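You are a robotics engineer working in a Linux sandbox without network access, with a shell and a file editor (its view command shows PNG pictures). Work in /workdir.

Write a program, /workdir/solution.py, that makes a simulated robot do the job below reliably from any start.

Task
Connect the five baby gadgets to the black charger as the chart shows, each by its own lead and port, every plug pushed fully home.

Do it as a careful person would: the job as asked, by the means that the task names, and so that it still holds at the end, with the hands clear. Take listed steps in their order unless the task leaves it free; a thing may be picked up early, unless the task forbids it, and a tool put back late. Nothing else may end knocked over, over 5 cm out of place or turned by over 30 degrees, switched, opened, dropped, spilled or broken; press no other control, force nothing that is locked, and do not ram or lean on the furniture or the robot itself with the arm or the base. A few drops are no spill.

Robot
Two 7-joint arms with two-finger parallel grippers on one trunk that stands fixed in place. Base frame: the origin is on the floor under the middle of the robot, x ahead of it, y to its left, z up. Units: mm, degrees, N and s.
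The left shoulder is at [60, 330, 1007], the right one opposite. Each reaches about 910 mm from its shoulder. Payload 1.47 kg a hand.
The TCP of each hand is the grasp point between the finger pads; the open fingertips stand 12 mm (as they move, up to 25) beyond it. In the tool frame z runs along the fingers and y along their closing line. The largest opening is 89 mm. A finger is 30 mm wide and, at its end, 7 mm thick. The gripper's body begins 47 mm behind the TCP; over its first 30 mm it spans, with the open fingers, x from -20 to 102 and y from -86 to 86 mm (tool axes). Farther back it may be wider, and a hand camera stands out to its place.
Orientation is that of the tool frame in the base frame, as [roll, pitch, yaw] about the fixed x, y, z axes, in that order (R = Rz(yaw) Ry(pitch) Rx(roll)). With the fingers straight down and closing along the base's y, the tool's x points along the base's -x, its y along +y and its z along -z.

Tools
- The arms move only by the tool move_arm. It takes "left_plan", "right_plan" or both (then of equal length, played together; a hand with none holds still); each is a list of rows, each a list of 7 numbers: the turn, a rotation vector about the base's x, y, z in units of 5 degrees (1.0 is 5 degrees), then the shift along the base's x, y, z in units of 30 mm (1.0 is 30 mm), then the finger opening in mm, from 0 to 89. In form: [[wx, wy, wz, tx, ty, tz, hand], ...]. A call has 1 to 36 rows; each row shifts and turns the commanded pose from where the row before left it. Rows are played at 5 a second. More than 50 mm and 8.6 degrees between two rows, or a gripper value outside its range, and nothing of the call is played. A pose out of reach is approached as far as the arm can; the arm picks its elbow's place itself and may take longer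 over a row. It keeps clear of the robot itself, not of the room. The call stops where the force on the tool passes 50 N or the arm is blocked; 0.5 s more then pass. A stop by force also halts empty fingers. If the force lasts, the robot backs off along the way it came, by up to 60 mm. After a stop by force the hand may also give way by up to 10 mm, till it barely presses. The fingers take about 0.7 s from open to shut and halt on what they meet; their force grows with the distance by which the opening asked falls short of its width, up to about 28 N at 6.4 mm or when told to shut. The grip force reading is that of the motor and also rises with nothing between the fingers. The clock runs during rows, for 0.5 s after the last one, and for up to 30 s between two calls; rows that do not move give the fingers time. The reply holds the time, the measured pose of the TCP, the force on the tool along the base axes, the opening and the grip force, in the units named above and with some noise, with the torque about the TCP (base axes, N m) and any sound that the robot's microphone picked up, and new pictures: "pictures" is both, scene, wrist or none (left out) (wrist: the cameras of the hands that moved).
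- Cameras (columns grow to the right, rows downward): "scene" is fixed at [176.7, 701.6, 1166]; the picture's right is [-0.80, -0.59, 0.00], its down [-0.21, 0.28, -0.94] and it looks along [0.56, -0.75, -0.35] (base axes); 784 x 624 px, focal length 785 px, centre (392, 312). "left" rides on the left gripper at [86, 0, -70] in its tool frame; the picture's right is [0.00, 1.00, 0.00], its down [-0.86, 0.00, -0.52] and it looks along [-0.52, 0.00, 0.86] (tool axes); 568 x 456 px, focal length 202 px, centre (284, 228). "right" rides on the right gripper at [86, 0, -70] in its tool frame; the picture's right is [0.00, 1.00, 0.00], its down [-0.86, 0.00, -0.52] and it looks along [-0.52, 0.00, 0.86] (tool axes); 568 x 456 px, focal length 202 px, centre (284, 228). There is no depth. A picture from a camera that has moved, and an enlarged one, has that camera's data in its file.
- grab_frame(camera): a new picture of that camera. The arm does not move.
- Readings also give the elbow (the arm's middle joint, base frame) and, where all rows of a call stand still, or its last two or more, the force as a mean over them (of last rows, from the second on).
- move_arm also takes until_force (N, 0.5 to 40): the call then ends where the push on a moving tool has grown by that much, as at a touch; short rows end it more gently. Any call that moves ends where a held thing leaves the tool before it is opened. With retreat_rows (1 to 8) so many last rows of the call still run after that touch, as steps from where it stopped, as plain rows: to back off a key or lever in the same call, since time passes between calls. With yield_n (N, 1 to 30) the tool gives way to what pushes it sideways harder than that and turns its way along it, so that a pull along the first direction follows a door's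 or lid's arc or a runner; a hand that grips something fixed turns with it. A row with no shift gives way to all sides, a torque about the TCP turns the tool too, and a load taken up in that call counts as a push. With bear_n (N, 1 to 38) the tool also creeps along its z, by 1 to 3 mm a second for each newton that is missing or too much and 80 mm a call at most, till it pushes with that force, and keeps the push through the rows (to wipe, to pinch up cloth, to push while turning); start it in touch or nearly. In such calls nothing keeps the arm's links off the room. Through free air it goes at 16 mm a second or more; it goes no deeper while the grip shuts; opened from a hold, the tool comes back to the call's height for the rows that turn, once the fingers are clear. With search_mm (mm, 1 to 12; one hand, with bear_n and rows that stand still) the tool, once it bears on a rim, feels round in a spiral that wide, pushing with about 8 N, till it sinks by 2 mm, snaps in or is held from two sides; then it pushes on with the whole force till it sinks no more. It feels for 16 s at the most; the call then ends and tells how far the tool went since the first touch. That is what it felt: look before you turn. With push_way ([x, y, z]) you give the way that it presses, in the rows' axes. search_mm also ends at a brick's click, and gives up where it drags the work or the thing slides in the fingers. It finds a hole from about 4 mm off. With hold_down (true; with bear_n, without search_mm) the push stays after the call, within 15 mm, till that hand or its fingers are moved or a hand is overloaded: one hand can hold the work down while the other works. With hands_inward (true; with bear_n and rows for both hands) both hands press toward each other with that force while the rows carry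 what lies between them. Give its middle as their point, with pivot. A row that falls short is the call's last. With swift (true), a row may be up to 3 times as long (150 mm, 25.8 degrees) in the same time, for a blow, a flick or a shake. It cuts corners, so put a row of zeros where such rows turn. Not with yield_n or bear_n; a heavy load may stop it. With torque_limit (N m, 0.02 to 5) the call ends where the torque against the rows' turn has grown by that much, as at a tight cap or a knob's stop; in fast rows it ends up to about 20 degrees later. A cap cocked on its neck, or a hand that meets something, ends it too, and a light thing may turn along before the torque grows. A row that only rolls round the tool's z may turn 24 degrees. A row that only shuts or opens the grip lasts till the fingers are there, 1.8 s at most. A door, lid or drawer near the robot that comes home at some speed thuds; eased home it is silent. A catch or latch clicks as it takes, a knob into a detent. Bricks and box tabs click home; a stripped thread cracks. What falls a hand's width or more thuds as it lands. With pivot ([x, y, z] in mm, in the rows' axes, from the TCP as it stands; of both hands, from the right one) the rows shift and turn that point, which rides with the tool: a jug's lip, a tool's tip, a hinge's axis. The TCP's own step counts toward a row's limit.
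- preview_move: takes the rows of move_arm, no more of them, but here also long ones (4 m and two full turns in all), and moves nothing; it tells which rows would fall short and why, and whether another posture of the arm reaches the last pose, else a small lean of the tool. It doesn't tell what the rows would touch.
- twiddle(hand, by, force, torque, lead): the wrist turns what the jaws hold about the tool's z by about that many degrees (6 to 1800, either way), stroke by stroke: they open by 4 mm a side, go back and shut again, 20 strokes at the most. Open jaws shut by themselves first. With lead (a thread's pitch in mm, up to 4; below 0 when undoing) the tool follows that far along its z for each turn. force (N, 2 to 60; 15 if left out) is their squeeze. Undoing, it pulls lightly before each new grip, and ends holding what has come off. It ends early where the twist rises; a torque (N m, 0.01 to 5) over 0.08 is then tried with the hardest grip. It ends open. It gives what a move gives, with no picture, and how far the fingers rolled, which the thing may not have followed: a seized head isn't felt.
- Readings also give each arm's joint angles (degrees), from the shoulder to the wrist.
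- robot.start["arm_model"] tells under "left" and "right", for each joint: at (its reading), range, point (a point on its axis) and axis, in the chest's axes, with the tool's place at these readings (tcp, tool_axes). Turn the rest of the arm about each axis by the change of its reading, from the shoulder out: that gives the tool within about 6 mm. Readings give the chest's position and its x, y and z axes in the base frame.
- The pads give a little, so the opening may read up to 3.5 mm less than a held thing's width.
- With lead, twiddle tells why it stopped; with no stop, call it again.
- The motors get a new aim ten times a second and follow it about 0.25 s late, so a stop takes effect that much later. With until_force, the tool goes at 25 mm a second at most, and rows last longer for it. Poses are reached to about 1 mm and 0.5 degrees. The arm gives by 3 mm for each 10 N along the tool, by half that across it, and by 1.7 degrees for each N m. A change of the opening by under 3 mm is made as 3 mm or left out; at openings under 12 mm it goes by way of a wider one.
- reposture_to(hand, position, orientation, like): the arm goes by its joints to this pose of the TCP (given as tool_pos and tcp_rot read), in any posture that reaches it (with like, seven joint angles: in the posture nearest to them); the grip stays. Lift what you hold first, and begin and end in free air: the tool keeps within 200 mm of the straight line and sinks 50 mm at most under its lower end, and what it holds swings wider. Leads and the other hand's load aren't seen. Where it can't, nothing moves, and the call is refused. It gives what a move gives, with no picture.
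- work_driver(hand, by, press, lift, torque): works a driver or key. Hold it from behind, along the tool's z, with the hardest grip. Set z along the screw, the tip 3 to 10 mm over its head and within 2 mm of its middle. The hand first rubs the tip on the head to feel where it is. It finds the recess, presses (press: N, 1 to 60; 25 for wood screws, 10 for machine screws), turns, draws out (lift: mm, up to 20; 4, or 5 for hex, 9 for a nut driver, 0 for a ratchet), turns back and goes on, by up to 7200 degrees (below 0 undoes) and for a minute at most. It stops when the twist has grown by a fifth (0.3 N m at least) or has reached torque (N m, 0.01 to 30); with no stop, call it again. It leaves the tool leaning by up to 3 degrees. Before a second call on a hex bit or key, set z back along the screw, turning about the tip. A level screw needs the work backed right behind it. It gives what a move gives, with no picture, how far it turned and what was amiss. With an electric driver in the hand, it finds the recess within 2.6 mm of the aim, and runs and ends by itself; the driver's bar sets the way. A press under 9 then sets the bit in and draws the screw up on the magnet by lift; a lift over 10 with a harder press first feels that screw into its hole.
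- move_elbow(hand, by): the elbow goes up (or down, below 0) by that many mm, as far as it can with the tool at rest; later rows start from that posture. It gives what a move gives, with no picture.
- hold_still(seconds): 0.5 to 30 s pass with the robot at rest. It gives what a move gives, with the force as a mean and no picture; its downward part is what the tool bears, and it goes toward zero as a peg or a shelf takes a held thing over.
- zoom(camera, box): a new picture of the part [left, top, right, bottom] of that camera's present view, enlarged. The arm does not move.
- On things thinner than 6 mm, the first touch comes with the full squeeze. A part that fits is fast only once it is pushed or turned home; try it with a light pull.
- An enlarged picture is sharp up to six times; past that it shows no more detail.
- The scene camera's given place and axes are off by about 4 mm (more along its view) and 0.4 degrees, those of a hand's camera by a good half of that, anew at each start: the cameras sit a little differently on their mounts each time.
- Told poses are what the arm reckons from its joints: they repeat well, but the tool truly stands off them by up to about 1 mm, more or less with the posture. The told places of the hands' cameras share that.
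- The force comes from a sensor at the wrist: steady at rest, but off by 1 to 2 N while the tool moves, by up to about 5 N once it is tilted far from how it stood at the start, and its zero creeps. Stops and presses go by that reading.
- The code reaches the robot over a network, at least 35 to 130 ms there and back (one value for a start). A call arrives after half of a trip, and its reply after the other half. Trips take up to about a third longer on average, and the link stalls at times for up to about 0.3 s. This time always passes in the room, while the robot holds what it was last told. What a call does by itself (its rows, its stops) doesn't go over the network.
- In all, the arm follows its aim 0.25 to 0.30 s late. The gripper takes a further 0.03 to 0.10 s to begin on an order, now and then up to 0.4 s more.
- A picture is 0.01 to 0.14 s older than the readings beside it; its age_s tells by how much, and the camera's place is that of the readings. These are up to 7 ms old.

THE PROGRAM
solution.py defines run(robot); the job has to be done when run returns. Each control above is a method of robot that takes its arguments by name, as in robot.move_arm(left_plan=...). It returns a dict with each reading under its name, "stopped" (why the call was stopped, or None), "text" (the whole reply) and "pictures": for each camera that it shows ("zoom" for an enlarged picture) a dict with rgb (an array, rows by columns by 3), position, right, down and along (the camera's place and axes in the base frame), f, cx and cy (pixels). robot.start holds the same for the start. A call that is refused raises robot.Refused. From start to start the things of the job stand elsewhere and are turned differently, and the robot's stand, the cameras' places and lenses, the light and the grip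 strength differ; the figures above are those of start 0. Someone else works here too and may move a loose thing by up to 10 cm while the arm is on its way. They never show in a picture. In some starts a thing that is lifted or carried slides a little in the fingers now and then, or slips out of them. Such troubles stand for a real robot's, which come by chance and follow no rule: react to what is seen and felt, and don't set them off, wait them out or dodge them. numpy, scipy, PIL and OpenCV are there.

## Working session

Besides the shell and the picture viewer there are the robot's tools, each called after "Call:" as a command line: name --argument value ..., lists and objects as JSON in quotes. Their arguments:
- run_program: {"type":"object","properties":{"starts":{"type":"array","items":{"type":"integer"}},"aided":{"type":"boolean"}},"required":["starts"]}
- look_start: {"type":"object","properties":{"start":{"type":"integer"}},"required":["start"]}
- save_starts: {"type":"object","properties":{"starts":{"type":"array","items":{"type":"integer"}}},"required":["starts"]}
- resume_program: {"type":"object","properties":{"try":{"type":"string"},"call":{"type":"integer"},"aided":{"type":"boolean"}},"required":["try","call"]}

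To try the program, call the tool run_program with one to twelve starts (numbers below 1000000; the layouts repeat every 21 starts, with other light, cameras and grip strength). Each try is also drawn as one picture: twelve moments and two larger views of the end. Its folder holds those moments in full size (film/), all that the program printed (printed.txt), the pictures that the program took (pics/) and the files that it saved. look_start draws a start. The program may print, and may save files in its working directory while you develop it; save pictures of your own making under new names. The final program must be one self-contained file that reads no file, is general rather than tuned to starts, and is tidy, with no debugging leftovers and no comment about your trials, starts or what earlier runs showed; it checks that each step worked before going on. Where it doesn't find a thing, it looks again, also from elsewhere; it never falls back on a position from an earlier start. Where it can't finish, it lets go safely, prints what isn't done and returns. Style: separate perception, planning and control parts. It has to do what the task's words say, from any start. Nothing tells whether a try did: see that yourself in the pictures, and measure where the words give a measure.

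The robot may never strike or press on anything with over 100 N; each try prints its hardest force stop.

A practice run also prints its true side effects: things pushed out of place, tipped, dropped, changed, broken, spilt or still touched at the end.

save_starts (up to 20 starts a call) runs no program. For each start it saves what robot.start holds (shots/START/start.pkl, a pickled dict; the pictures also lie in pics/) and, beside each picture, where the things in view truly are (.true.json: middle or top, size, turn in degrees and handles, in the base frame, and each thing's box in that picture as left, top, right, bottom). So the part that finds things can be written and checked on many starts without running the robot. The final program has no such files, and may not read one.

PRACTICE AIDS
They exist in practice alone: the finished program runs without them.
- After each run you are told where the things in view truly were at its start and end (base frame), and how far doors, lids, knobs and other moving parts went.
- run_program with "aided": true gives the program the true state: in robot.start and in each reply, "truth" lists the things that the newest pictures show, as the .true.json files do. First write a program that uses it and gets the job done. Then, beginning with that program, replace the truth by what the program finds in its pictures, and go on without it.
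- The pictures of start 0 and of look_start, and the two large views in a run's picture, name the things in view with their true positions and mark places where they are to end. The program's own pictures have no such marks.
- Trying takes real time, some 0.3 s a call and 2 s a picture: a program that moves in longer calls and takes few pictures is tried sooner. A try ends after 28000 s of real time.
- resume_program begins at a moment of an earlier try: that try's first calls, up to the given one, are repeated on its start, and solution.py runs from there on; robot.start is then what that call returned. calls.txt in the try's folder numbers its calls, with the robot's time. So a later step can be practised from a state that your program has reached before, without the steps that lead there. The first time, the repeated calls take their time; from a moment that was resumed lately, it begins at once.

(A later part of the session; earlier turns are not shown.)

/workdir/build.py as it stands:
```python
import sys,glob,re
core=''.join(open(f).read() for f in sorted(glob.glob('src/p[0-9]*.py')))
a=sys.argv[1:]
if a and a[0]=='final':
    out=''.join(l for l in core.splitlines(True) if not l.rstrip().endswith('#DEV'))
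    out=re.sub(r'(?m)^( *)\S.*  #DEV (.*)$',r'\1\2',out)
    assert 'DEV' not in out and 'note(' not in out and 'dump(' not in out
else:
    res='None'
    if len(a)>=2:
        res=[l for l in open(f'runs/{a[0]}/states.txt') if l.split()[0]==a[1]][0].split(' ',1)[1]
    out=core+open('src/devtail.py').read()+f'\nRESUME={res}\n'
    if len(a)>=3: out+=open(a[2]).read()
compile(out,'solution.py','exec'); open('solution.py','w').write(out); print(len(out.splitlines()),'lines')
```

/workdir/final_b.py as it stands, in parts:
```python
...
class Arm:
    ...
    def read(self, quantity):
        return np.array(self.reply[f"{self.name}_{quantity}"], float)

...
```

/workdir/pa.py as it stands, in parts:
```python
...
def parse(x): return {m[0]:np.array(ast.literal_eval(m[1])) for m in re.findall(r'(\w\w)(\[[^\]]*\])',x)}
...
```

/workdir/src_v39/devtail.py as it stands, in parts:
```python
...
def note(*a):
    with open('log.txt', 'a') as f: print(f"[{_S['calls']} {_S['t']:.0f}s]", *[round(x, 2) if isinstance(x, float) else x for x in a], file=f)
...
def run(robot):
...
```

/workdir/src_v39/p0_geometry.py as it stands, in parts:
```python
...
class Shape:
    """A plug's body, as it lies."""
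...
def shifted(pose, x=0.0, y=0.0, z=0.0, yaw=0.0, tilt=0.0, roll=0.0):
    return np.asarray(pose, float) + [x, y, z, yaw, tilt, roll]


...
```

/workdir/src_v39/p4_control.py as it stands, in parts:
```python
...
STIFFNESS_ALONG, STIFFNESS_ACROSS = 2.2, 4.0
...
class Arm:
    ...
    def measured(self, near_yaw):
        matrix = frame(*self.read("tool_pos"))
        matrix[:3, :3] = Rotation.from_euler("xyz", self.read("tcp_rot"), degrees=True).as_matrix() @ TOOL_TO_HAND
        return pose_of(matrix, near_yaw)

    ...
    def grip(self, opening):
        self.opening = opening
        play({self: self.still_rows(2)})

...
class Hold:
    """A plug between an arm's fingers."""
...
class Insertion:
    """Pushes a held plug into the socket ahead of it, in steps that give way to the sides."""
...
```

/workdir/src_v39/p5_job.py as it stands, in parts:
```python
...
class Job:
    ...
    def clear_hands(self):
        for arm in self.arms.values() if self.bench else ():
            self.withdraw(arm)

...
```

Call:
run_program --starts '[1030,1031,1032,1033,1034,1035,1036,1037,1038,1039,1040,1041]'

```text
start 1030: the program ran to its end; ended at 663 s after 517 calls; force stops 0; side effects: none; picture: runs/044_start1030/film.png
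truly, at the start (base frame, mm): yellow lead middle [666.0, 238.0, 743.0]; large yellow plug middle [684.0, 91.0, 746.0], turned -173.0 degrees; small yellow plug middle [648.0, 383.0, 746.0], turned 7.0 degrees; blue lead middle [618.0, 68.0, 743.0]; large blue plug middle [646.0, -142.0, 746.0], turned -174.0 degrees; small blue plug middle [595.0, 278.0, 746.0], turned 0.0 degrees; green lead middle [613.0, 46.0, 744.0]; large green plug middle [632.0, 257.0, 746.0], turned -1.0 degrees; small green plug middle [592.0, -165.0, 746.0], turned 175.0 degrees; red lead middle [629.0, -106.0, 744.0]; large red plug middle [684.0, 28.0, 746.0], turned -33.0 degrees; small red plug middle [612.0, -251.0, 746.0], turned 179.0 degrees; purple lead middle [577.0, -116.0, 743.0]; large purple plug middle [577.0, 106.0, 746.0], turned 0.0 degrees; small purple plug middle [575.0, -337.0, 746.0], turned 180.0 degrees
truly, at the end (base frame, mm): yellow lead middle [646.0, 202.0, 767.0]; large yellow plug middle [724.0, 151.0, 777.0], turned -89.0 degrees; small yellow plug middle [723.0, 245.0, 777.0], turned -91.0 degrees; blue lead middle [631.0, 235.0, 757.0]; large blue plug middle [724.0, 113.0, 777.0], turned -90.0 degrees; small blue plug middle [725.0, 360.0, 777.0], turned -90.0 degrees; green lead middle [638.0, -60.0, 757.0]; large green plug middle [724.0, 75.0, 777.0], turned -90.0 degrees; small green plug middle [723.0, -195.0, 777.0], turned -90.0 degrees; red lead middle [649.0, -25.0, 764.0]; large red plug middle [724.0, 37.0, 777.0], turned -90.0 degrees; small red plug middle [725.0, -83.0, 777.0], turned -90.0 degrees; purple lead middle [642.0, -158.0, 763.0]; large purple plug middle [724.0, -1.0, 778.0], turned -90.0 degrees; small purple plug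 middle [723.0, -317.0, 777.0], turned -90.0 degrees; stroller fan middle [777.0, -195.0, 820.0], turned -90.0 degrees
All ten plugs are home.

start 1031: the program ran to its end; ended at 634 s after 489 calls; force stops 0; side effects: none; picture: runs/044_start1031/film.png
truly, at the start (base frame, mm): yellow lead middle [616.0, 186.0, 743.0]; large yellow plug middle [627.0, 39.0, 746.0], turned -174.0 degrees; small yellow plug middle [596.0, 331.0, 746.0], turned 14.0 degrees; blue lead middle [595.0, 48.0, 743.0]; large blue plug middle [599.0, -165.0, 746.0], turned -180.0 degrees; small blue plug middle [594.0, 260.0, 746.0], turned -5.0 degrees; green lead middle [567.0, -90.0, 743.0]; large green plug middle [571.0, 122.0, 746.0], turned -1.0 degrees; small green plug middle [563.0, -302.0, 746.0], turned 179.0 degrees; red lead middle [625.0, -236.0, 743.0]; large red plug middle [627.0, -88.0, 746.0], turned -1.0 degrees; small red plug middle [623.0, -383.0, 746.0], turned 179.0 degrees; purple lead middle [542.0, -157.0, 743.0]; large purple plug middle [529.0, 65.0, 746.0], turned 3.0 degrees; small purple plug middle [554.0, -378.0, 746.0], turned -177.0 degrees; sound machine middle [722.0, 200.0, 781.0], turned -94.0 degrees
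truly, at the end (base frame, mm): yellow lead middle [596.0, 159.0, 766.0]; large yellow plug middle [674.0, 106.0, 777.0], turned -89.0 degrees; small yellow plug middle [673.0, 200.0, 777.0], turned -90.0 degrees; blue lead middle [581.0, 191.0, 757.0]; large blue plug middle [674.0, 68.0, 777.0], turned -90.0 degrees; small blue plug middle [675.0, 315.0, 777.0], turned -90.0 degrees; green lead middle [587.0, -107.0, 759.0]; large green plug middle [674.0, 30.0, 777.0], turned -90.0 degrees; small green plug middle [673.0, -243.0, 777.0], turned -90.0 degrees; red lead middle [600.0, -73.0, 763.0]; large red plug middle [674.0, -8.0, 777.0], turned -90.0 degrees; small red plug middle [675.0, -133.0, 777.0], turned -90.0 degrees; purple lead middle [590.0, -200.0, 759.0]; large purple plug middle [674.0, -46.0, 777.0], turned -89.0 degrees; small purple plug middle [673.0, -355.0, 777.0], turned -90.0 degrees; stroller fan middle [727.0, -243.0, 820.0], turned -90.0 degrees
All ten plugs are home.

start 1032: the program ran to its end; ended at 687 s after 520 calls; force stops 0; side effects: none; picture: runs/044_start1032/film.png
truly, at the start (base frame, mm): yellow lead middle [624.0, 213.0, 743.0]; large yellow plug middle [643.0, 66.0, 746.0], turned -173.0 degrees; small yellow plug middle [606.0, 358.0, 746.0], turned 7.0 degrees; blue lead middle [608.0, 75.0, 743.0]; large blue plug middle [594.0, -137.0, 746.0], turned 176.0 degrees; small blue plug middle [634.0, 286.0, 746.0], turned -11.0 degrees; green lead middle [572.0, -2.0, 743.0]; large green plug middle [558.0, 210.0, 746.0], turned 4.0 degrees; small green plug middle [585.0, -212.0, 746.0], turned -176.0 degrees; red lead middle [620.0, -159.0, 743.0]; large red plug middle [635.0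, -13.0, 746.0], turned -6.0 degrees; small red plug middle [605.0, -306.0, 746.0], turned 174.0 degrees; purple lead middle [531.0, -196.0, 743.0]; large purple plug middle [532.0, 26.0, 746.0], turned 0.0 degrees; small purple plug middle [529.0, -417.0, 746.0], turned 180.0 degrees
truly, at the end (base frame, mm): yellow lead middle [596.0, 160.0, 767.0]; large yellow plug middle [674.0, 108.0, 777.0], turned -89.0 degrees; small yellow plug middle [673.0, 207.0, 777.0], turned -90.0 degrees; blue lead middle [581.0, 193.0, 758.0]; large blue plug middle [674.0, 70.0, 777.0], turned -90.0 degrees; small blue plug middle [675.0, 315.0, 778.0], turned -90.0 degrees; green lead middle [589.0, -105.0, 757.0]; large green plug middle [674.0, 31.0, 777.0], turned -90.0 degrees; small green plug middle [673.0, -243.0, 777.0], turned -90.0 degrees; red lead middle [600.0, -74.0, 764.0]; large red plug middle [674.0, -6.0, 777.0], turned -90.0 degrees; small red plug middle [675.0, -140.0, 777.0], turned -90.0 degrees; purple lead middle [589.0, -197.0, 761.0]; large purple plug middle [674.0, -45.0, 777.0], turned -89.0 degrees; small purple plug middle [673.0, -352.0, 777.0], turned -91.0 degrees; stroller fan middle [727.0, -243.0, 820.0], turned -90.0 degrees
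All ten plugs are home.

start 1033: the program ran to its end; ended at 625 s after 490 calls; force stops 0; side effects: none; picture: runs/044_start1033/film.png
truly, at the start (base frame, mm): yellow lead middle [635.0, 171.0, 743.0]; large yellow plug middle [644.0, 24.0, 746.0], turned -176.0 degrees; small yellow plug middle [626.0, 317.0, 746.0], turned 4.0 degrees; blue lead middle [607.0, -26.0, 743.0]; large blue plug middle [596.0, -238.0, 746.0], turned 177.0 degrees; small blue plug middle [618.0, 187.0, 746.0], turned -3.0 degrees; green lead middle [541.0, -39.0, 743.0]; large green plug middle [526.0, 173.0, 746.0], turned 5.0 degrees; small green plug middle [552.0, -250.0, 746.0], turned -177.0 degrees; red lead middle [636.0, -190.0, 743.0]; large red plug middle [642.0, -43.0, 746.0], turned -2.0 degrees; small red plug middle [630.0, -338.0, 746.0], turned 178.0 degrees; purple lead middle [534.0, -204.0, 743.0]; large purple plug middle [525.0, 19.0, 746.0], turned 3.0 degrees; small purple plug middle [541.0, -425.0, 746.0], turned -178.0 degrees; milk warmer middle [711.0, -142.0, 806.0], turned -91.0 degrees
truly, at the end (base frame, mm): yellow lead middle [596.0, 154.0, 767.0]; large yellow plug middle [674.0, 101.0, 777.0], turned -90.0 degrees; small yellow plug middle [673.0, 202.0, 777.0], turned -90.0 degrees; blue lead middle [582.0, 188.0, 757.0]; large blue plug middle [674.0, 64.0, 777.0], turned -90.0 degrees; small blue plug middle [675.0, 311.0, 777.0], turned -90.0 degrees; green lead middle [587.0, -108.0, 757.0]; large green plug middle [674.0, 25.0, 777.0], turned -90.0 degrees; small green plug middle [673.0, -243.0, 777.0], turned -90.0 degrees; red lead middle [600.0, -79.0, 764.0]; large red plug middle [674.0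, -13.0, 777.0], turned -90.0 degrees; small red plug middle [675.0, -142.0, 777.0], turned -90.0 degrees; purple lead middle [588.0, -202.0, 761.0]; large purple plug middle [674.0, -51.0, 777.0], turned -90.0 degrees; small purple plug middle [673.0, -355.0, 777.0], turned -90.0 degrees; stroller fan middle [727.0, -243.0, 820.0], turned -90.0 degrees
All ten plugs are home.

start 1034: the program ran to its end; ended at 785 s after 568 calls; force stops 0; side effects: none; picture: runs/044_start1034/film.png
truly, at the start (base frame, mm): yellow lead middle [600.0, 171.0, 743.0]; large yellow plug middle [645.0, 31.0, 746.0], turned -167.0 degrees; small yellow plug middle [553.0, 310.0, 746.0], turned 16.0 degrees; blue lead middle [597.0, 150.0, 745.0]; large blue plug middle [577.0, -61.0, 746.0], turned 175.0 degrees; small blue plug middle [615.0, 362.0, 746.0], turned -2.0 degrees; green lead middle [588.0, 53.0, 746.0]; large green plug middle [597.0, 265.0, 749.0], turned 62.0 degrees; small green plug middle [579.0, -158.0, 747.0], turned 89.0 degrees; red lead middle [601.0, -158.0, 743.0]; large red plug middle [639.0, -17.0, 746.0], turned -23.0 degrees; small red plug middle [581.0, -304.0, 746.0], turned 173.0 degrees; purple lead middle [519.0, -93.0, 743.0]; large purple plug middle [528.0, 129.0, 746.0], turned -2.0 degrees; small purple plug middle [509.0, -314.0, 746.0], turned 178.0 degrees; milk warmer middle [726.0, -84.0, 806.0], turned -90.0 degrees
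truly, at the end (base frame, mm): yellow lead middle [597.0, 211.0, 767.0]; large yellow plug middle [674.0, 156.0, 777.0], turned -90.0 degrees; small yellow plug middle [673.0, 263.0, 777.0], turned -90.0 degrees; blue lead middle [583.0, 246.0, 758.0]; large blue plug middle [674.0, 118.0, 777.0], turned -90.0 degrees; small blue plug middle [675.0, 372.0, 778.0], turned -90.0 degrees; green lead middle [590.0, -58.0, 757.0]; large green plug middle [674.0, 80.0, 777.0], turned -89.0 degrees; small green plug middle [673.0, -193.0, 777.0], turned -90.0 degrees; red lead middle [599.0, -22.0, 764.0]; large red plug middle [674.0, 42.0, 777.0], turned -90.0 degrees; small red plug middle [675.0, -84.0, 777.0], turned -90.0 degrees; purple lead middle [589.0, -149.0, 762.0]; large purple plug middle [674.0, 4.0, 778.0], turned -90.0 degrees; small purple plug middle [673.0, -303.0, 777.0], turned -90.0 degrees; stroller fan middle [727.0, -193.0, 820.0], turned -90.0 degrees
All ten plugs are home.

start 1035: the program ran to its end; ended at 615 s after 487 calls; force stops 0; side effects: none; picture: runs/044_start1035/film.png
truly, at the start (base frame, mm): yellow lead middle [630.0, 193.0, 743.0]; large yellow plug middle [640.0, 46.0, 746.0], turned -176.0 degrees; small yellow plug middle [620.0, 339.0, 746.0], turned 4.0 degrees; blue lead middle [589.0, 67.0, 743.0]; large blue plug middle [606.0, -144.0, 746.0], turned -176.0 degrees; small blue plug middle [574.0, 280.0, 746.0], turned 4.0 degrees; green lead middle [541.0, -56.0, 743.0]; large green plug middle [527.0, 156.0, 746.0], turned 4.0 degrees; small green plug middle [555.0, -267.0, 746.0], turned -176.0 degrees; red lead middle [625.0, -212.0, 743.0]; large red plug middle [627.0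, -65.0, 746.0], turned -1.0 degrees; small red plug middle [622.0, -360.0, 746.0], turned 179.0 degrees; purple lead middle [578.0, -216.0, 743.0]; large purple plug middle [582.0, 6.0, 746.0], turned -1.0 degrees; small purple plug middle [574.0, -437.0, 746.0], turned 179.0 degrees; sound machine middle [715.0, 209.0, 781.0], turned -89.0 degrees
truly, at the end (base frame, mm): yellow lead middle [596.0, 161.0, 768.0]; large yellow plug middle [674.0, 108.0, 777.0], turned -89.0 degrees; small yellow plug middle [673.0, 209.0, 777.0], turned -90.0 degrees; blue lead middle [581.0, 194.0, 757.0]; large blue plug middle [674.0, 71.0, 777.0], turned -90.0 degrees; small blue plug middle [675.0, 317.0, 778.0], turned -90.0 degrees; green lead middle [589.0, -105.0, 757.0]; large green plug middle [674.0, 32.0, 777.0], turned -90.0 degrees; small green plug middle [673.0, -242.0, 777.0], turned -90.0 degrees; red lead middle [600.0, -71.0, 764.0]; large red plug middle [674.0, -5.0, 777.0], turned -91.0 degrees; small red plug middle [675.0, -133.0, 777.0], turned -90.0 degrees; purple lead middle [590.0, -197.0, 762.0]; large purple plug middle [674.0, -44.0, 778.0], turned -90.0 degrees; small purple plug middle [673.0, -353.0, 777.0], turned -91.0 degrees; stroller fan middle [727.0, -243.0, 820.0], turned -90.0 degrees
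All ten plugs are home.

start 1036: the program ran to its end; ended at 603 s after 514 calls; force stops 0; side effects: none; picture: runs/044_start1036/film.png
truly, at the start (base frame, mm): yellow lead middle [665.0, 198.0, 743.0]; large yellow plug middle [679.0, 51.0, 746.0], turned -175.0 degrees; small yellow plug middle [652.0, 343.0, 746.0], turned 5.0 degrees; blue lead middle [643.0, 63.0, 743.0]; large blue plug middle [660.0, -149.0, 746.0], turned -175.0 degrees; small blue plug middle [627.0, 275.0, 746.0], turned 5.0 degrees; green lead middle [589.0, -50.0, 743.0]; large green plug middle [564.0, 161.0, 746.0], turned 7.0 degrees; small green plug middle [613.0, -260.0, 746.0], turned -173.0 degrees; red lead middle [684.0, -192.0, 743.0]; large red plug middle [687.0, -44.0, 746.0], turned -1.0 degrees; small red plug middle [681.0, -340.0, 746.0], turned 179.0 degrees; purple lead middle [593.0, -193.0, 743.0]; large purple plug middle [560.0, 27.0, 746.0], turned 9.0 degrees; small purple plug middle [626.0, -412.0, 746.0], turned -171.0 degrees; milk warmer middle [750.0, -142.0, 806.0], turned -87.0 degrees
truly, at the end (base frame, mm): yellow lead middle [645.0, 150.0, 768.0]; large yellow plug middle [724.0, 102.0, 777.0], turned -89.0 degrees; small yellow plug middle [723.0, 193.0, 777.0], turned -91.0 degrees; blue lead middle [634.0, 193.0, 757.0]; large blue plug middle [724.0, 64.0, 777.0], turned -90.0 degrees; small blue plug middle [725.0, 323.0, 777.0], turned -90.0 degrees; green lead middle [637.0, -107.0, 757.0]; large green plug middle [724.0, 26.0, 778.0], turned -90.0 degrees; small green plug middle [723.0, -243.0, 777.0], turned -91.0 degrees; red lead middle [650.0, -78.0, 764.0]; large red plug middle [724.0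, -11.0, 777.0], turned -90.0 degrees; small red plug middle [725.0, -143.0, 777.0], turned -90.0 degrees; purple lead middle [639.0, -202.0, 761.0]; large purple plug middle [724.0, -49.0, 778.0], turned -90.0 degrees; small purple plug middle [723.0, -357.0, 777.0], turned -91.0 degrees; stroller fan middle [777.0, -243.0, 820.0], turned -90.0 degrees
All ten plugs are home.

start 1037: the program ran to its end; ended at 778 s after 584 calls; force stops 0; side effects: none; picture: runs/044_start1037/film.png
truly, at the start (base frame, mm): yellow lead middle [629.0, 159.0, 743.0]; large yellow plug middle [624.0, 11.0, 746.0], turned 178.0 degrees; small yellow plug middle [633.0, 305.0, 746.0], turned -2.0 degrees; blue lead middle [583.0, 26.0, 743.0]; large blue plug middle [600.0, -185.0, 746.0], turned -170.0 degrees; small blue plug middle [582.0, 239.0, 746.0], turned 2.0 degrees; green lead middle [599.0, -75.0, 743.0]; large green plug middle [619.0, 136.0, 746.0], turned -5.0 degrees; small green plug middle [581.0, -286.0, 746.0], turned 179.0 degrees; red lead middle [617.0, -212.0, 743.0]; large red plug middle [624.0, -64.0, 746.0], turned -3.0 degrees; small red plug middle [609.0, -359.0, 746.0], turned 177.0 degrees; purple lead middle [524.0, -110.0, 743.0]; large purple plug middle [523.0, 112.0, 746.0], turned 0.0 degrees; small purple plug middle [525.0, -331.0, 746.0], turned -180.0 degrees; sound machine middle [707.0, 206.0, 781.0], turned -84.0 degrees
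truly, at the end (base frame, mm): yellow lead middle [596.0, 157.0, 768.0]; large yellow plug middle [674.0, 103.0, 777.0], turned -90.0 degrees; small yellow plug middle [673.0, 206.0, 777.0], turned -90.0 degrees; blue lead middle [582.0, 191.0, 757.0]; large blue plug middle [674.0, 65.0, 777.0], turned -90.0 degrees; small blue plug middle [675.0, 315.0, 777.0], turned -90.0 degrees; green lead middle [587.0, -107.0, 757.0]; large green plug middle [674.0, 27.0, 777.0], turned -90.0 degrees; small green plug middle [673.0, -242.0, 777.0], turned -90.0 degrees; red lead middle [600.0, -78.0, 764.0]; large red plug middle [674.0, -11.0, 777.0], turned -90.0 degrees; small red plug middle [675.0, -140.0, 777.0], turned -90.0 degrees; purple lead middle [589.0, -202.0, 762.0]; large purple plug middle [674.0, -49.0, 778.0], turned -90.0 degrees; small purple plug middle [673.0, -356.0, 777.0], turned -90.0 degrees; stroller fan middle [727.0, -242.0, 820.0], turned -90.0 degrees
All ten plugs are home.

start 1038: the program ran to its end; ended at 648 s after 479 calls; force stops 0; side effects: none; picture: runs/044_start1038/film.png
truly, at the start (base frame, mm): yellow lead middle [669.0, 268.0, 743.0]; large yellow plug middle [671.0, 121.0, 746.0], turned -179.0 degrees; small yellow plug middle [666.0, 414.0, 746.0], turned 1.0 degrees; blue lead middle [641.0, 104.0, 743.0]; large blue plug middle [631.0, -108.0, 746.0], turned 178.0 degrees; small blue plug middle [653.0, 316.0, 746.0], turned -3.0 degrees; green lead middle [615.0, 28.0, 743.0]; large green plug middle [610.0, 241.0, 746.0], turned 1.0 degrees; small green plug middle [621.0, -183.0, 746.0], turned -177.0 degrees; red lead middle [671.0, -152.0, 743.0]; large red plug middle [682.0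, -5.0, 746.0], turned -4.0 degrees; small red plug middle [661.0, -299.0, 746.0], turned 176.0 degrees; purple lead middle [591.0, -147.0, 743.0]; large purple plug middle [572.0, 75.0, 746.0], turned 5.0 degrees; small purple plug middle [609.0, -367.0, 746.0], turned -175.0 degrees
truly, at the end (base frame, mm): yellow lead middle [646.0, 207.0, 768.0]; large yellow plug middle [724.0, 155.0, 777.0], turned -90.0 degrees; small yellow plug middle [723.0, 252.0, 778.0], turned -90.0 degrees; blue lead middle [636.0, 250.0, 757.0]; large blue plug middle [724.0, 117.0, 777.0], turned -90.0 degrees; small blue plug middle [725.0, 383.0, 777.0], turned -90.0 degrees; green lead middle [635.0, -54.0, 759.0]; large green plug middle [724.0, 79.0, 777.0], turned -90.0 degrees; small green plug middle [723.0, -187.0, 777.0], turned -90.0 degrees; red lead middle [650.0, -24.0, 763.0]; large red plug middle [724.0, 41.0, 777.0], turned -90.0 degrees; small red plug middle [725.0, -83.0, 777.0], turned -90.0 degrees; purple lead middle [638.0, -146.0, 759.0]; large purple plug middle [724.0, 3.0, 777.0], turned -90.0 degrees; small purple plug middle [723.0, -297.0, 777.0], turned -90.0 degrees; stroller fan middle [777.0, -187.0, 820.0], turned -90.0 degrees
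All ten plugs are home.

start 1039: the program ran to its end; ended at 697 s after 537 calls; force stops 0; side effects: none; picture: runs/044_start1039/film.png
truly, at the start (base frame, mm): yellow lead middle [619.0, 180.0, 743.0]; large yellow plug middle [638.0, 34.0, 746.0], turned -173.0 degrees; small yellow plug middle [600.0, 325.0, 746.0], turned 8.0 degrees; blue lead middle [604.0, 35.0, 743.0]; large blue plug middle [594.0, -177.0, 746.0], turned 176.0 degrees; small blue plug middle [620.0, 247.0, 746.0], turned -6.0 degrees; green lead middle [559.0, -25.0, 743.0]; large green plug middle [571.0, 187.0, 746.0], turned -3.0 degrees; small green plug middle [546.0, -236.0, 746.0], turned 178.0 degrees; red lead middle [629.0, -212.0, 743.0]; large red plug middle [640.0, -65.0, 746.0], turned -4.0 degrees; small red plug middle [618.0, -360.0, 746.0], turned 176.0 degrees; purple lead middle [564.0, -193.0, 743.0]; large purple plug middle [583.0, 29.0, 746.0], turned -6.0 degrees; small purple plug middle [539.0, -413.0, 746.0], turned 174.0 degrees; sound machine middle [702.0, 205.0, 781.0], turned -100.0 degrees
truly, at the end (base frame, mm): yellow lead middle [596.0, 160.0, 769.0]; large yellow plug middle [674.0, 107.0, 777.0], turned -90.0 degrees; small yellow plug middle [673.0, 205.0, 778.0], turned -90.0 degrees; blue lead middle [582.0, 196.0, 757.0]; large blue plug middle [674.0, 70.0, 777.0], turned -90.0 degrees; small blue plug middle [675.0, 321.0, 778.0], turned -90.0 degrees; green lead middle [589.0, -104.0, 756.0]; large green plug middle [674.0, 31.0, 777.0], turned -90.0 degrees; small green plug middle [673.0, -241.0, 777.0], turned -90.0 degrees; red lead middle [600.0, -72.0, 763.0]; large red plug middle [674.0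, -6.0, 777.0], turned -91.0 degrees; small red plug middle [675.0, -133.0, 777.0], turned -90.0 degrees; purple lead middle [589.0, -196.0, 761.0]; large purple plug middle [674.0, -45.0, 777.0], turned -90.0 degrees; small purple plug middle [673.0, -350.0, 777.0], turned -90.0 degrees; stroller fan middle [727.0, -241.0, 820.0], turned -90.0 degrees
All ten plugs are home.

start 1040: the program ran to its end; ended at 688 s after 508 calls; force stops 0; side effects: none; picture: runs/044_start1040/film.png
truly, at the start (base frame, mm): yellow lead middle [626.0, 268.0, 743.0]; large yellow plug middle [637.0, 120.0, 746.0], turned -176.0 degrees; small yellow plug middle [615.0, 413.0, 746.0], turned 4.0 degrees; blue lead middle [606.0, -17.0, 743.0]; large blue plug middle [608.0, -229.0, 746.0], turned -180.0 degrees; small blue plug middle [605.0, 196.0, 746.0], turned 0.0 degrees; green lead middle [545.0, 63.0, 743.0]; large green plug middle [531.0, 275.0, 746.0], turned 3.0 degrees; small green plug middle [579.0, -145.0, 746.0], turned -166.0 degrees; red lead middle [626.0, -211.0, 743.0]; large red plug middle [626.0, -63.0, 746.0], turned 0.0 degrees; small red plug middle [626.0, -359.0, 746.0], turned 180.0 degrees; purple lead middle [547.0, -151.0, 743.0]; large purple plug middle [513.0, 69.0, 746.0], turned 9.0 degrees; small purple plug middle [583.0, -369.0, 746.0], turned -171.0 degrees; sound machine middle [696.0, 251.0, 781.0], turned -93.0 degrees
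truly, at the end (base frame, mm): yellow lead middle [596.0, 208.0, 767.0]; large yellow plug middle [674.0, 157.0, 777.0], turned -90.0 degrees; small yellow plug middle [673.0, 251.0, 777.0], turned -90.0 degrees; blue lead middle [581.0, 242.0, 757.0]; large blue plug middle [674.0, 119.0, 777.0], turned -90.0 degrees; small blue plug middle [675.0, 364.0, 777.0], turned -90.0 degrees; green lead middle [589.0, -55.0, 757.0]; large green plug middle [674.0, 81.0, 777.0], turned -90.0 degrees; small green plug middle [673.0, -193.0, 777.0], turned -90.0 degrees; red lead middle [600.0, -22.0, 765.0]; large red plug middle [674.0, 43.0, 777.0], turned -90.0 degrees; small red plug middle [675.0, -85.0, 777.0], turned -90.0 degrees; purple lead middle [590.0, -149.0, 762.0]; large purple plug middle [674.0, 5.0, 777.0], turned -89.0 degrees; small purple plug middle [673.0, -304.0, 777.0], turned -90.0 degrees; stroller fan middle [727.0, -193.0, 820.0], turned -90.0 degrees
All ten plugs are home.

start 1041: the program ran to its end; ended at 721 s after 530 calls; force stops 0; side effects: none; picture: runs/044_start1041/film.png
truly, at the start (base frame, mm): yellow lead middle [640.0, 154.0, 743.0]; large yellow plug middle [625.0, 7.0, 746.0], turned 174.0 degrees; small yellow plug middle [655.0, 299.0, 746.0], turned -6.0 degrees; blue lead middle [591.0, 57.0, 743.0]; large blue plug middle [607.0, -155.0, 746.0], turned -176.0 degrees; small blue plug middle [575.0, 269.0, 746.0], turned 4.0 degrees; green lead middle [581.0, -57.0, 743.0]; large green plug middle [564.0, 154.0, 746.0], turned 5.0 degrees; small green plug middle [596.0, -268.0, 746.0], turned -177.0 degrees; red lead middle [622.0, -230.0, 743.0]; large red plug middle [641.0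, -83.0, 746.0], turned -9.0 degrees; small red plug middle [596.0, -375.0, 746.0], turned 167.0 degrees; purple lead middle [541.0, -131.0, 743.0]; large purple plug middle [525.0, 91.0, 746.0], turned 4.0 degrees; small purple plug middle [556.0, -352.0, 746.0], turned -176.0 degrees
truly, at the end (base frame, mm): yellow lead middle [596.0, 159.0, 767.0]; large yellow plug middle [674.0, 108.0, 777.0], turned -89.0 degrees; small yellow plug middle [673.0, 202.0, 777.0], turned -90.0 degrees; blue lead middle [580.0, 192.0, 757.0]; large blue plug middle [674.0, 71.0, 777.0], turned -90.0 degrees; small blue plug middle [675.0, 315.0, 777.0], turned -90.0 degrees; green lead middle [588.0, -106.0, 761.0]; large green plug middle [674.0, 32.0, 777.0], turned -90.0 degrees; small green plug middle [673.0, -244.0, 778.0], turned -90.0 degrees; red lead middle [600.0, -72.0, 764.0]; large red plug middle [674.0, -6.0, 777.0], turned -90.0 degrees; small red plug middle [675.0, -134.0, 778.0], turned -90.0 degrees; purple lead middle [590.0, -197.0, 761.0]; large purple plug middle [674.0, -44.0, 777.0], turned -89.0 degrees; small purple plug middle [673.0, -353.0, 777.0], turned -91.0 degrees; stroller fan middle [727.0, -244.0, 820.0], turned -90.0 degrees
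yellow lead: the fingers are not closed on it alone
All ten plugs are home.
```

```bash
cd /workdir && cmp solution.py final_b.py && echo same && grep -n -i "open(\|pickle\|import os\|DEV\|trial\|start [0-9]\|earlier\|debug" solution.py; echo ---; cat runs/044_start10*/printed.txt | sort | uniq -c; echo ---; grep -n "^ *#" solution.py | grep -v -- "-----" | cut -c1-140; ls runs/044_start1041 runs/044_start1041/film
```

```text
same
---
     12 All ten plugs are home.
      1 yellow lead: the fingers are not closed on it alone
---
19:# Geometry and dimensions
111:# Perception: pictures and outlines
114:# Hue, half width of the hue window, least saturation.
117:# Mixes of red, green and blue that are high on a lead of that colour and low on all around it.
335:# Perception: leads and plugs
339:# These stand out from the wood only once the light's hue is taken out; under glare that would falsify the others.
548:# Perception: sockets, labels and the chart
628:    # Its height can't have changed: if it seems lower, then the gadget stands nearer.
703:    # The hand cameras ride upside down, so the chart's top row is the picture's lowest.
718:# Planning: what goes where, and in which order
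726:# A depth is a distance in front of the row of sockets.
844:        # The ports move as one; if they seem not to, one has been taken for another.
889:            # A plug that has snapped in takes its gadget along sooner than it comes out.
1078:                # A slack cord pushes the loose plug about, even over the edge; a taut one trails it past the others.
1129:                # A short piece of cord is stiff enough to push its plug along; a long one may bow.
1199:        # The cord of a plug that points ahead bows out behind it, which takes slack and room on the table.
1241:# Planning: grasps and paths
1244:# The hand leans back from the gadgets, which are taller than the charger. More tilt reaches farther but grips less.
1252:# How far the arm aims beyond the plug's seat in a hard push.
1367:    # It is turned farther than needed at first, so that the whole lead turns over with it.
1419:# Control
1422:# The most that a row shifts and turns.
1426:# N for each mm that the arm is held back, along a plug and across it.
1428:# A harder push makes a plug slide in the fingers.
1431:# A harder pull on a cord moves the things that it is wound round or plugged into.
1433:# Aside and up from where a socket seems to be.
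1575:            # A call also ends at a pose out of reach, and where empty fingers part from a thing that they touched.
1796:        # Drawing the plug back now would take the gadget along.
1804:# The job
1810:# What the perception may raise on a picture that doesn't show the expected things.
1845:    # Moving the hands about
1917:    # Getting to know the table
2035:    # Laying a lead out better
2128:        # The lower finger stays where it is as the hand opens, and is then drawn from under the plug.
2134:    # Making a connection
2229:            # Changing hands is safer with the other end plugged in, so the order is weighed once more.
2249:    # The whole
runs/044_start1041:
calls.txt
film
film.png
pics
printed.txt
solution.py

runs/044_start1041/film:
00_0s.png
01_24s.png
02_63s.png
03_87s.png
04_134s.png
05_170s.png
06_243s.png
07_301s.png
08_416s.png
09_521s.png
10_677s.png
11_721s.png
```

View /workdir/runs/044_start1041/film.png

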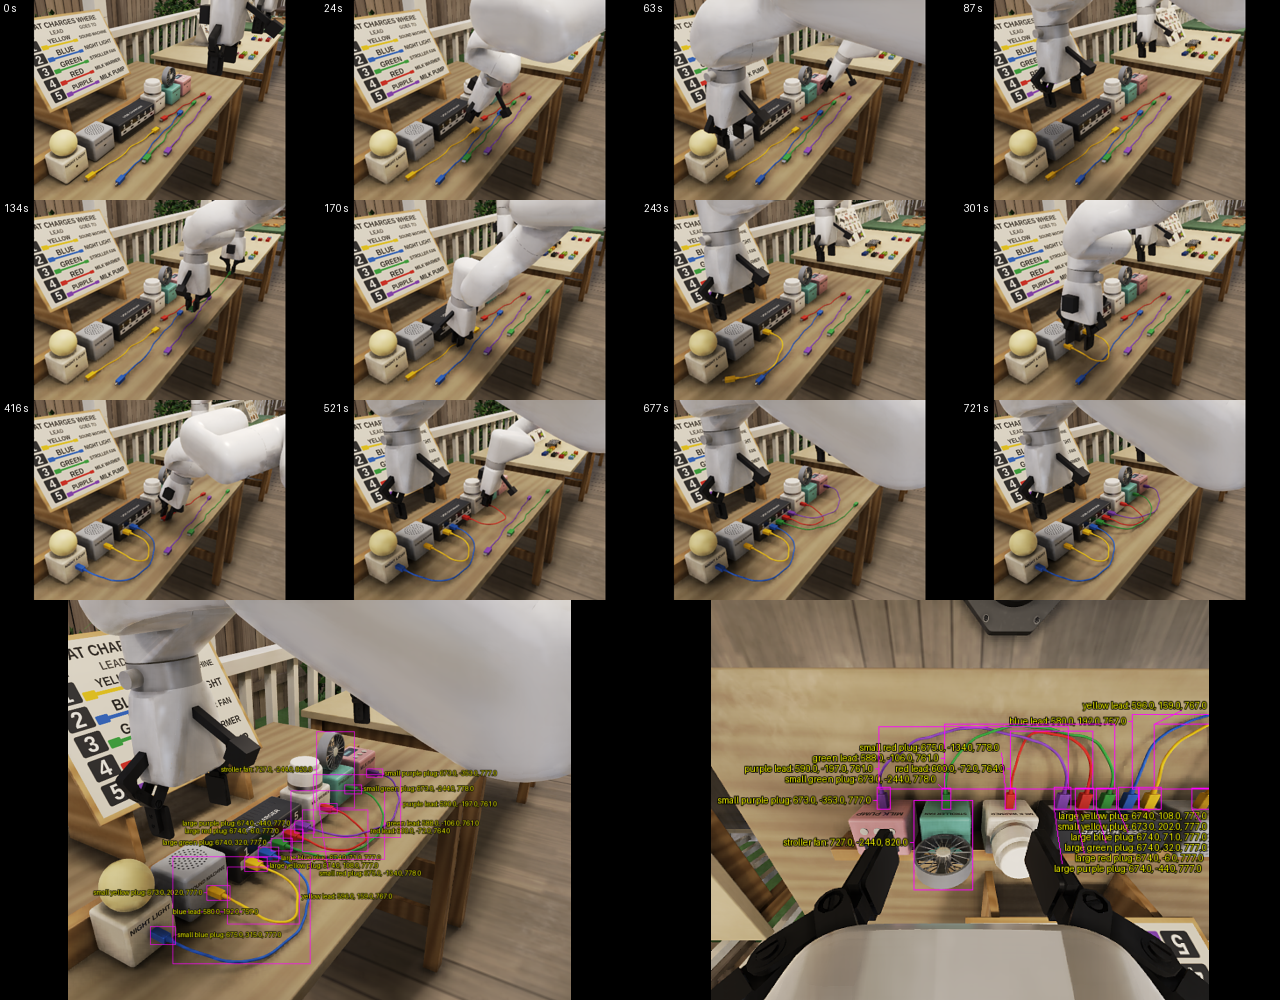

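```bash
cd /workdir && cat > e_stuck.py <<'EOF'

def _w(self):
    arm = self.arms[1]; arm.opening = 0
    arm.pose = shifted(arm.measured(0), x=1 / STIFFNESS_ALONG)
    hold = Hold(arm, 'red', Shape('large'), np.array([6.6, 0, -24.8, 0, -7.8, 8.5]))
    ins = Insertion(hold, 9.0, self.bench.yaw); ins.unloaded = ins.unloaded + (3, 0, 0); ins.trace = []; ins.rim = 656.7
    real, n = ins.push_on, [0]
    def push_on(*a):
        n[0] += 1
        return n[0] > 1 and real(*a)
    ins.push_on, ins.find_opening = push_on, lambda: True
    note('result', ins.run(), arm.heard_snap, n)
    arm.grip(hold.shape.width + 8); self.clear_hands()
Job.work = _w
Job.finish = lambda self: None
EOF
python build.py 039_start1024 296 e_stuck.py
```

```text
2474 lines
```

Call:
resume_program --try "039_start1024" --call 340

```text
start 1024: the program ran to its end; ended at 516 s after 13 calls; force stops 0; side effects: none; picture: runs/045_start1024/film.png
truly, at the start (base frame, mm): yellow lead middle [630.0, 201.0, 743.0]; large yellow plug middle [625.0, 53.0, 746.0], turned 178.0 degrees; small yellow plug middle [635.0, 347.0, 746.0], turned -2.0 degrees; blue lead middle [577.0, 80.0, 743.0]; large blue plug middle [576.0, -132.0, 746.0], turned 176.0 degrees; small blue plug middle [564.0, 292.0, 746.0], turned 3.0 degrees; green lead middle [596.0, 9.0, 744.0]; large green plug middle [539.0, 211.0, 746.0], turned 27.0 degrees; small green plug middle [598.0, -199.0, 746.0], turned 172.0 degrees; red lead middle [633.0, -242.0, 743.0]; large red plug middle [628.0, -95.0, 746.0], turned 2.0 degrees; small red plug middle [637.0, -390.0, 746.0], turned -178.0 degrees; purple lead middle [522.0, -187.0, 743.0]; large purple plug middle [519.0, 36.0, 746.0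], turned 1.0 degrees; small purple plug middle [525.0, -408.0, 746.0], turned -179.0 degrees; sound machine middle [711.0, 204.0, 781.0], turned -90.0 degrees
truly, at the end (base frame, mm): yellow lead middle [596.0, 158.0, 767.0]; large yellow plug middle [674.0, 105.0, 777.0], turned -90.0 degrees; small yellow plug middle [673.0, 204.0, 777.0], turned -90.0 degrees; blue lead middle [581.0, 190.0, 757.0]; large blue plug middle [674.0, 67.0, 777.0], turned -90.0 degrees; small blue plug middle [675.0, 315.0, 777.0], turned -90.0 degrees; green lead middle [529.0, 221.0, 743.0]; small green plug middle [556.0, 12.0, 746.0], turned -172.0 degrees; red lead middle [582.0, -90.0, 755.0]; large red plug middle [674.0, -9.0, 778.0], turned -90.0 degrees; small red plug middle [579.0, -226.0, 746.0], turned -163.0 degrees; purple lead middle [522.0, -187.0, 743.0]; large purple plug middle [519.0, 36.0, 746.0], turned 1.0 degrees; small purple plug middle [525.0, -408.0, 746.0], turned -179.0 degrees; five-port charger middle [727.0, 29.0, 777.0], turned -90.0 degrees; milk warmer middle [727.0, -133.0, 806.0], turned -90.0 degrees
```

```bash
cd /workdir && cat runs/045_start1024/log.txt | cut -c1-220; cp final_b.py solution.py && cmp solution.py runs/044_start1041/solution.py && echo "final restored" && python -c "import ast;ast.parse(open('solution.py').read())" && wc -l solution.py; grep -l -i "thud" runs/044_start10*/calls.txt
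```

```text
[1 0s]   held 18.5 was [  6.6   0.  -24.8   0.   -7.8   8.5] is [  4.9   0.  -26.1   0.   -7.2   4.8] 0.93
[1 0s]     dump 1 held
[8 509s]   adv 32.0 62.5/11/4,3 62.6/14/4,4 64.0/14/2,2 64.8/16/3,3 67.4/14/2,0 69.0/16/2,1*
[10 511s]   push True  69.1/21/3,3* e68.9/4/0,-1 18.5
[10 511s] result True True [2]
final restored
2340 solution.py
```

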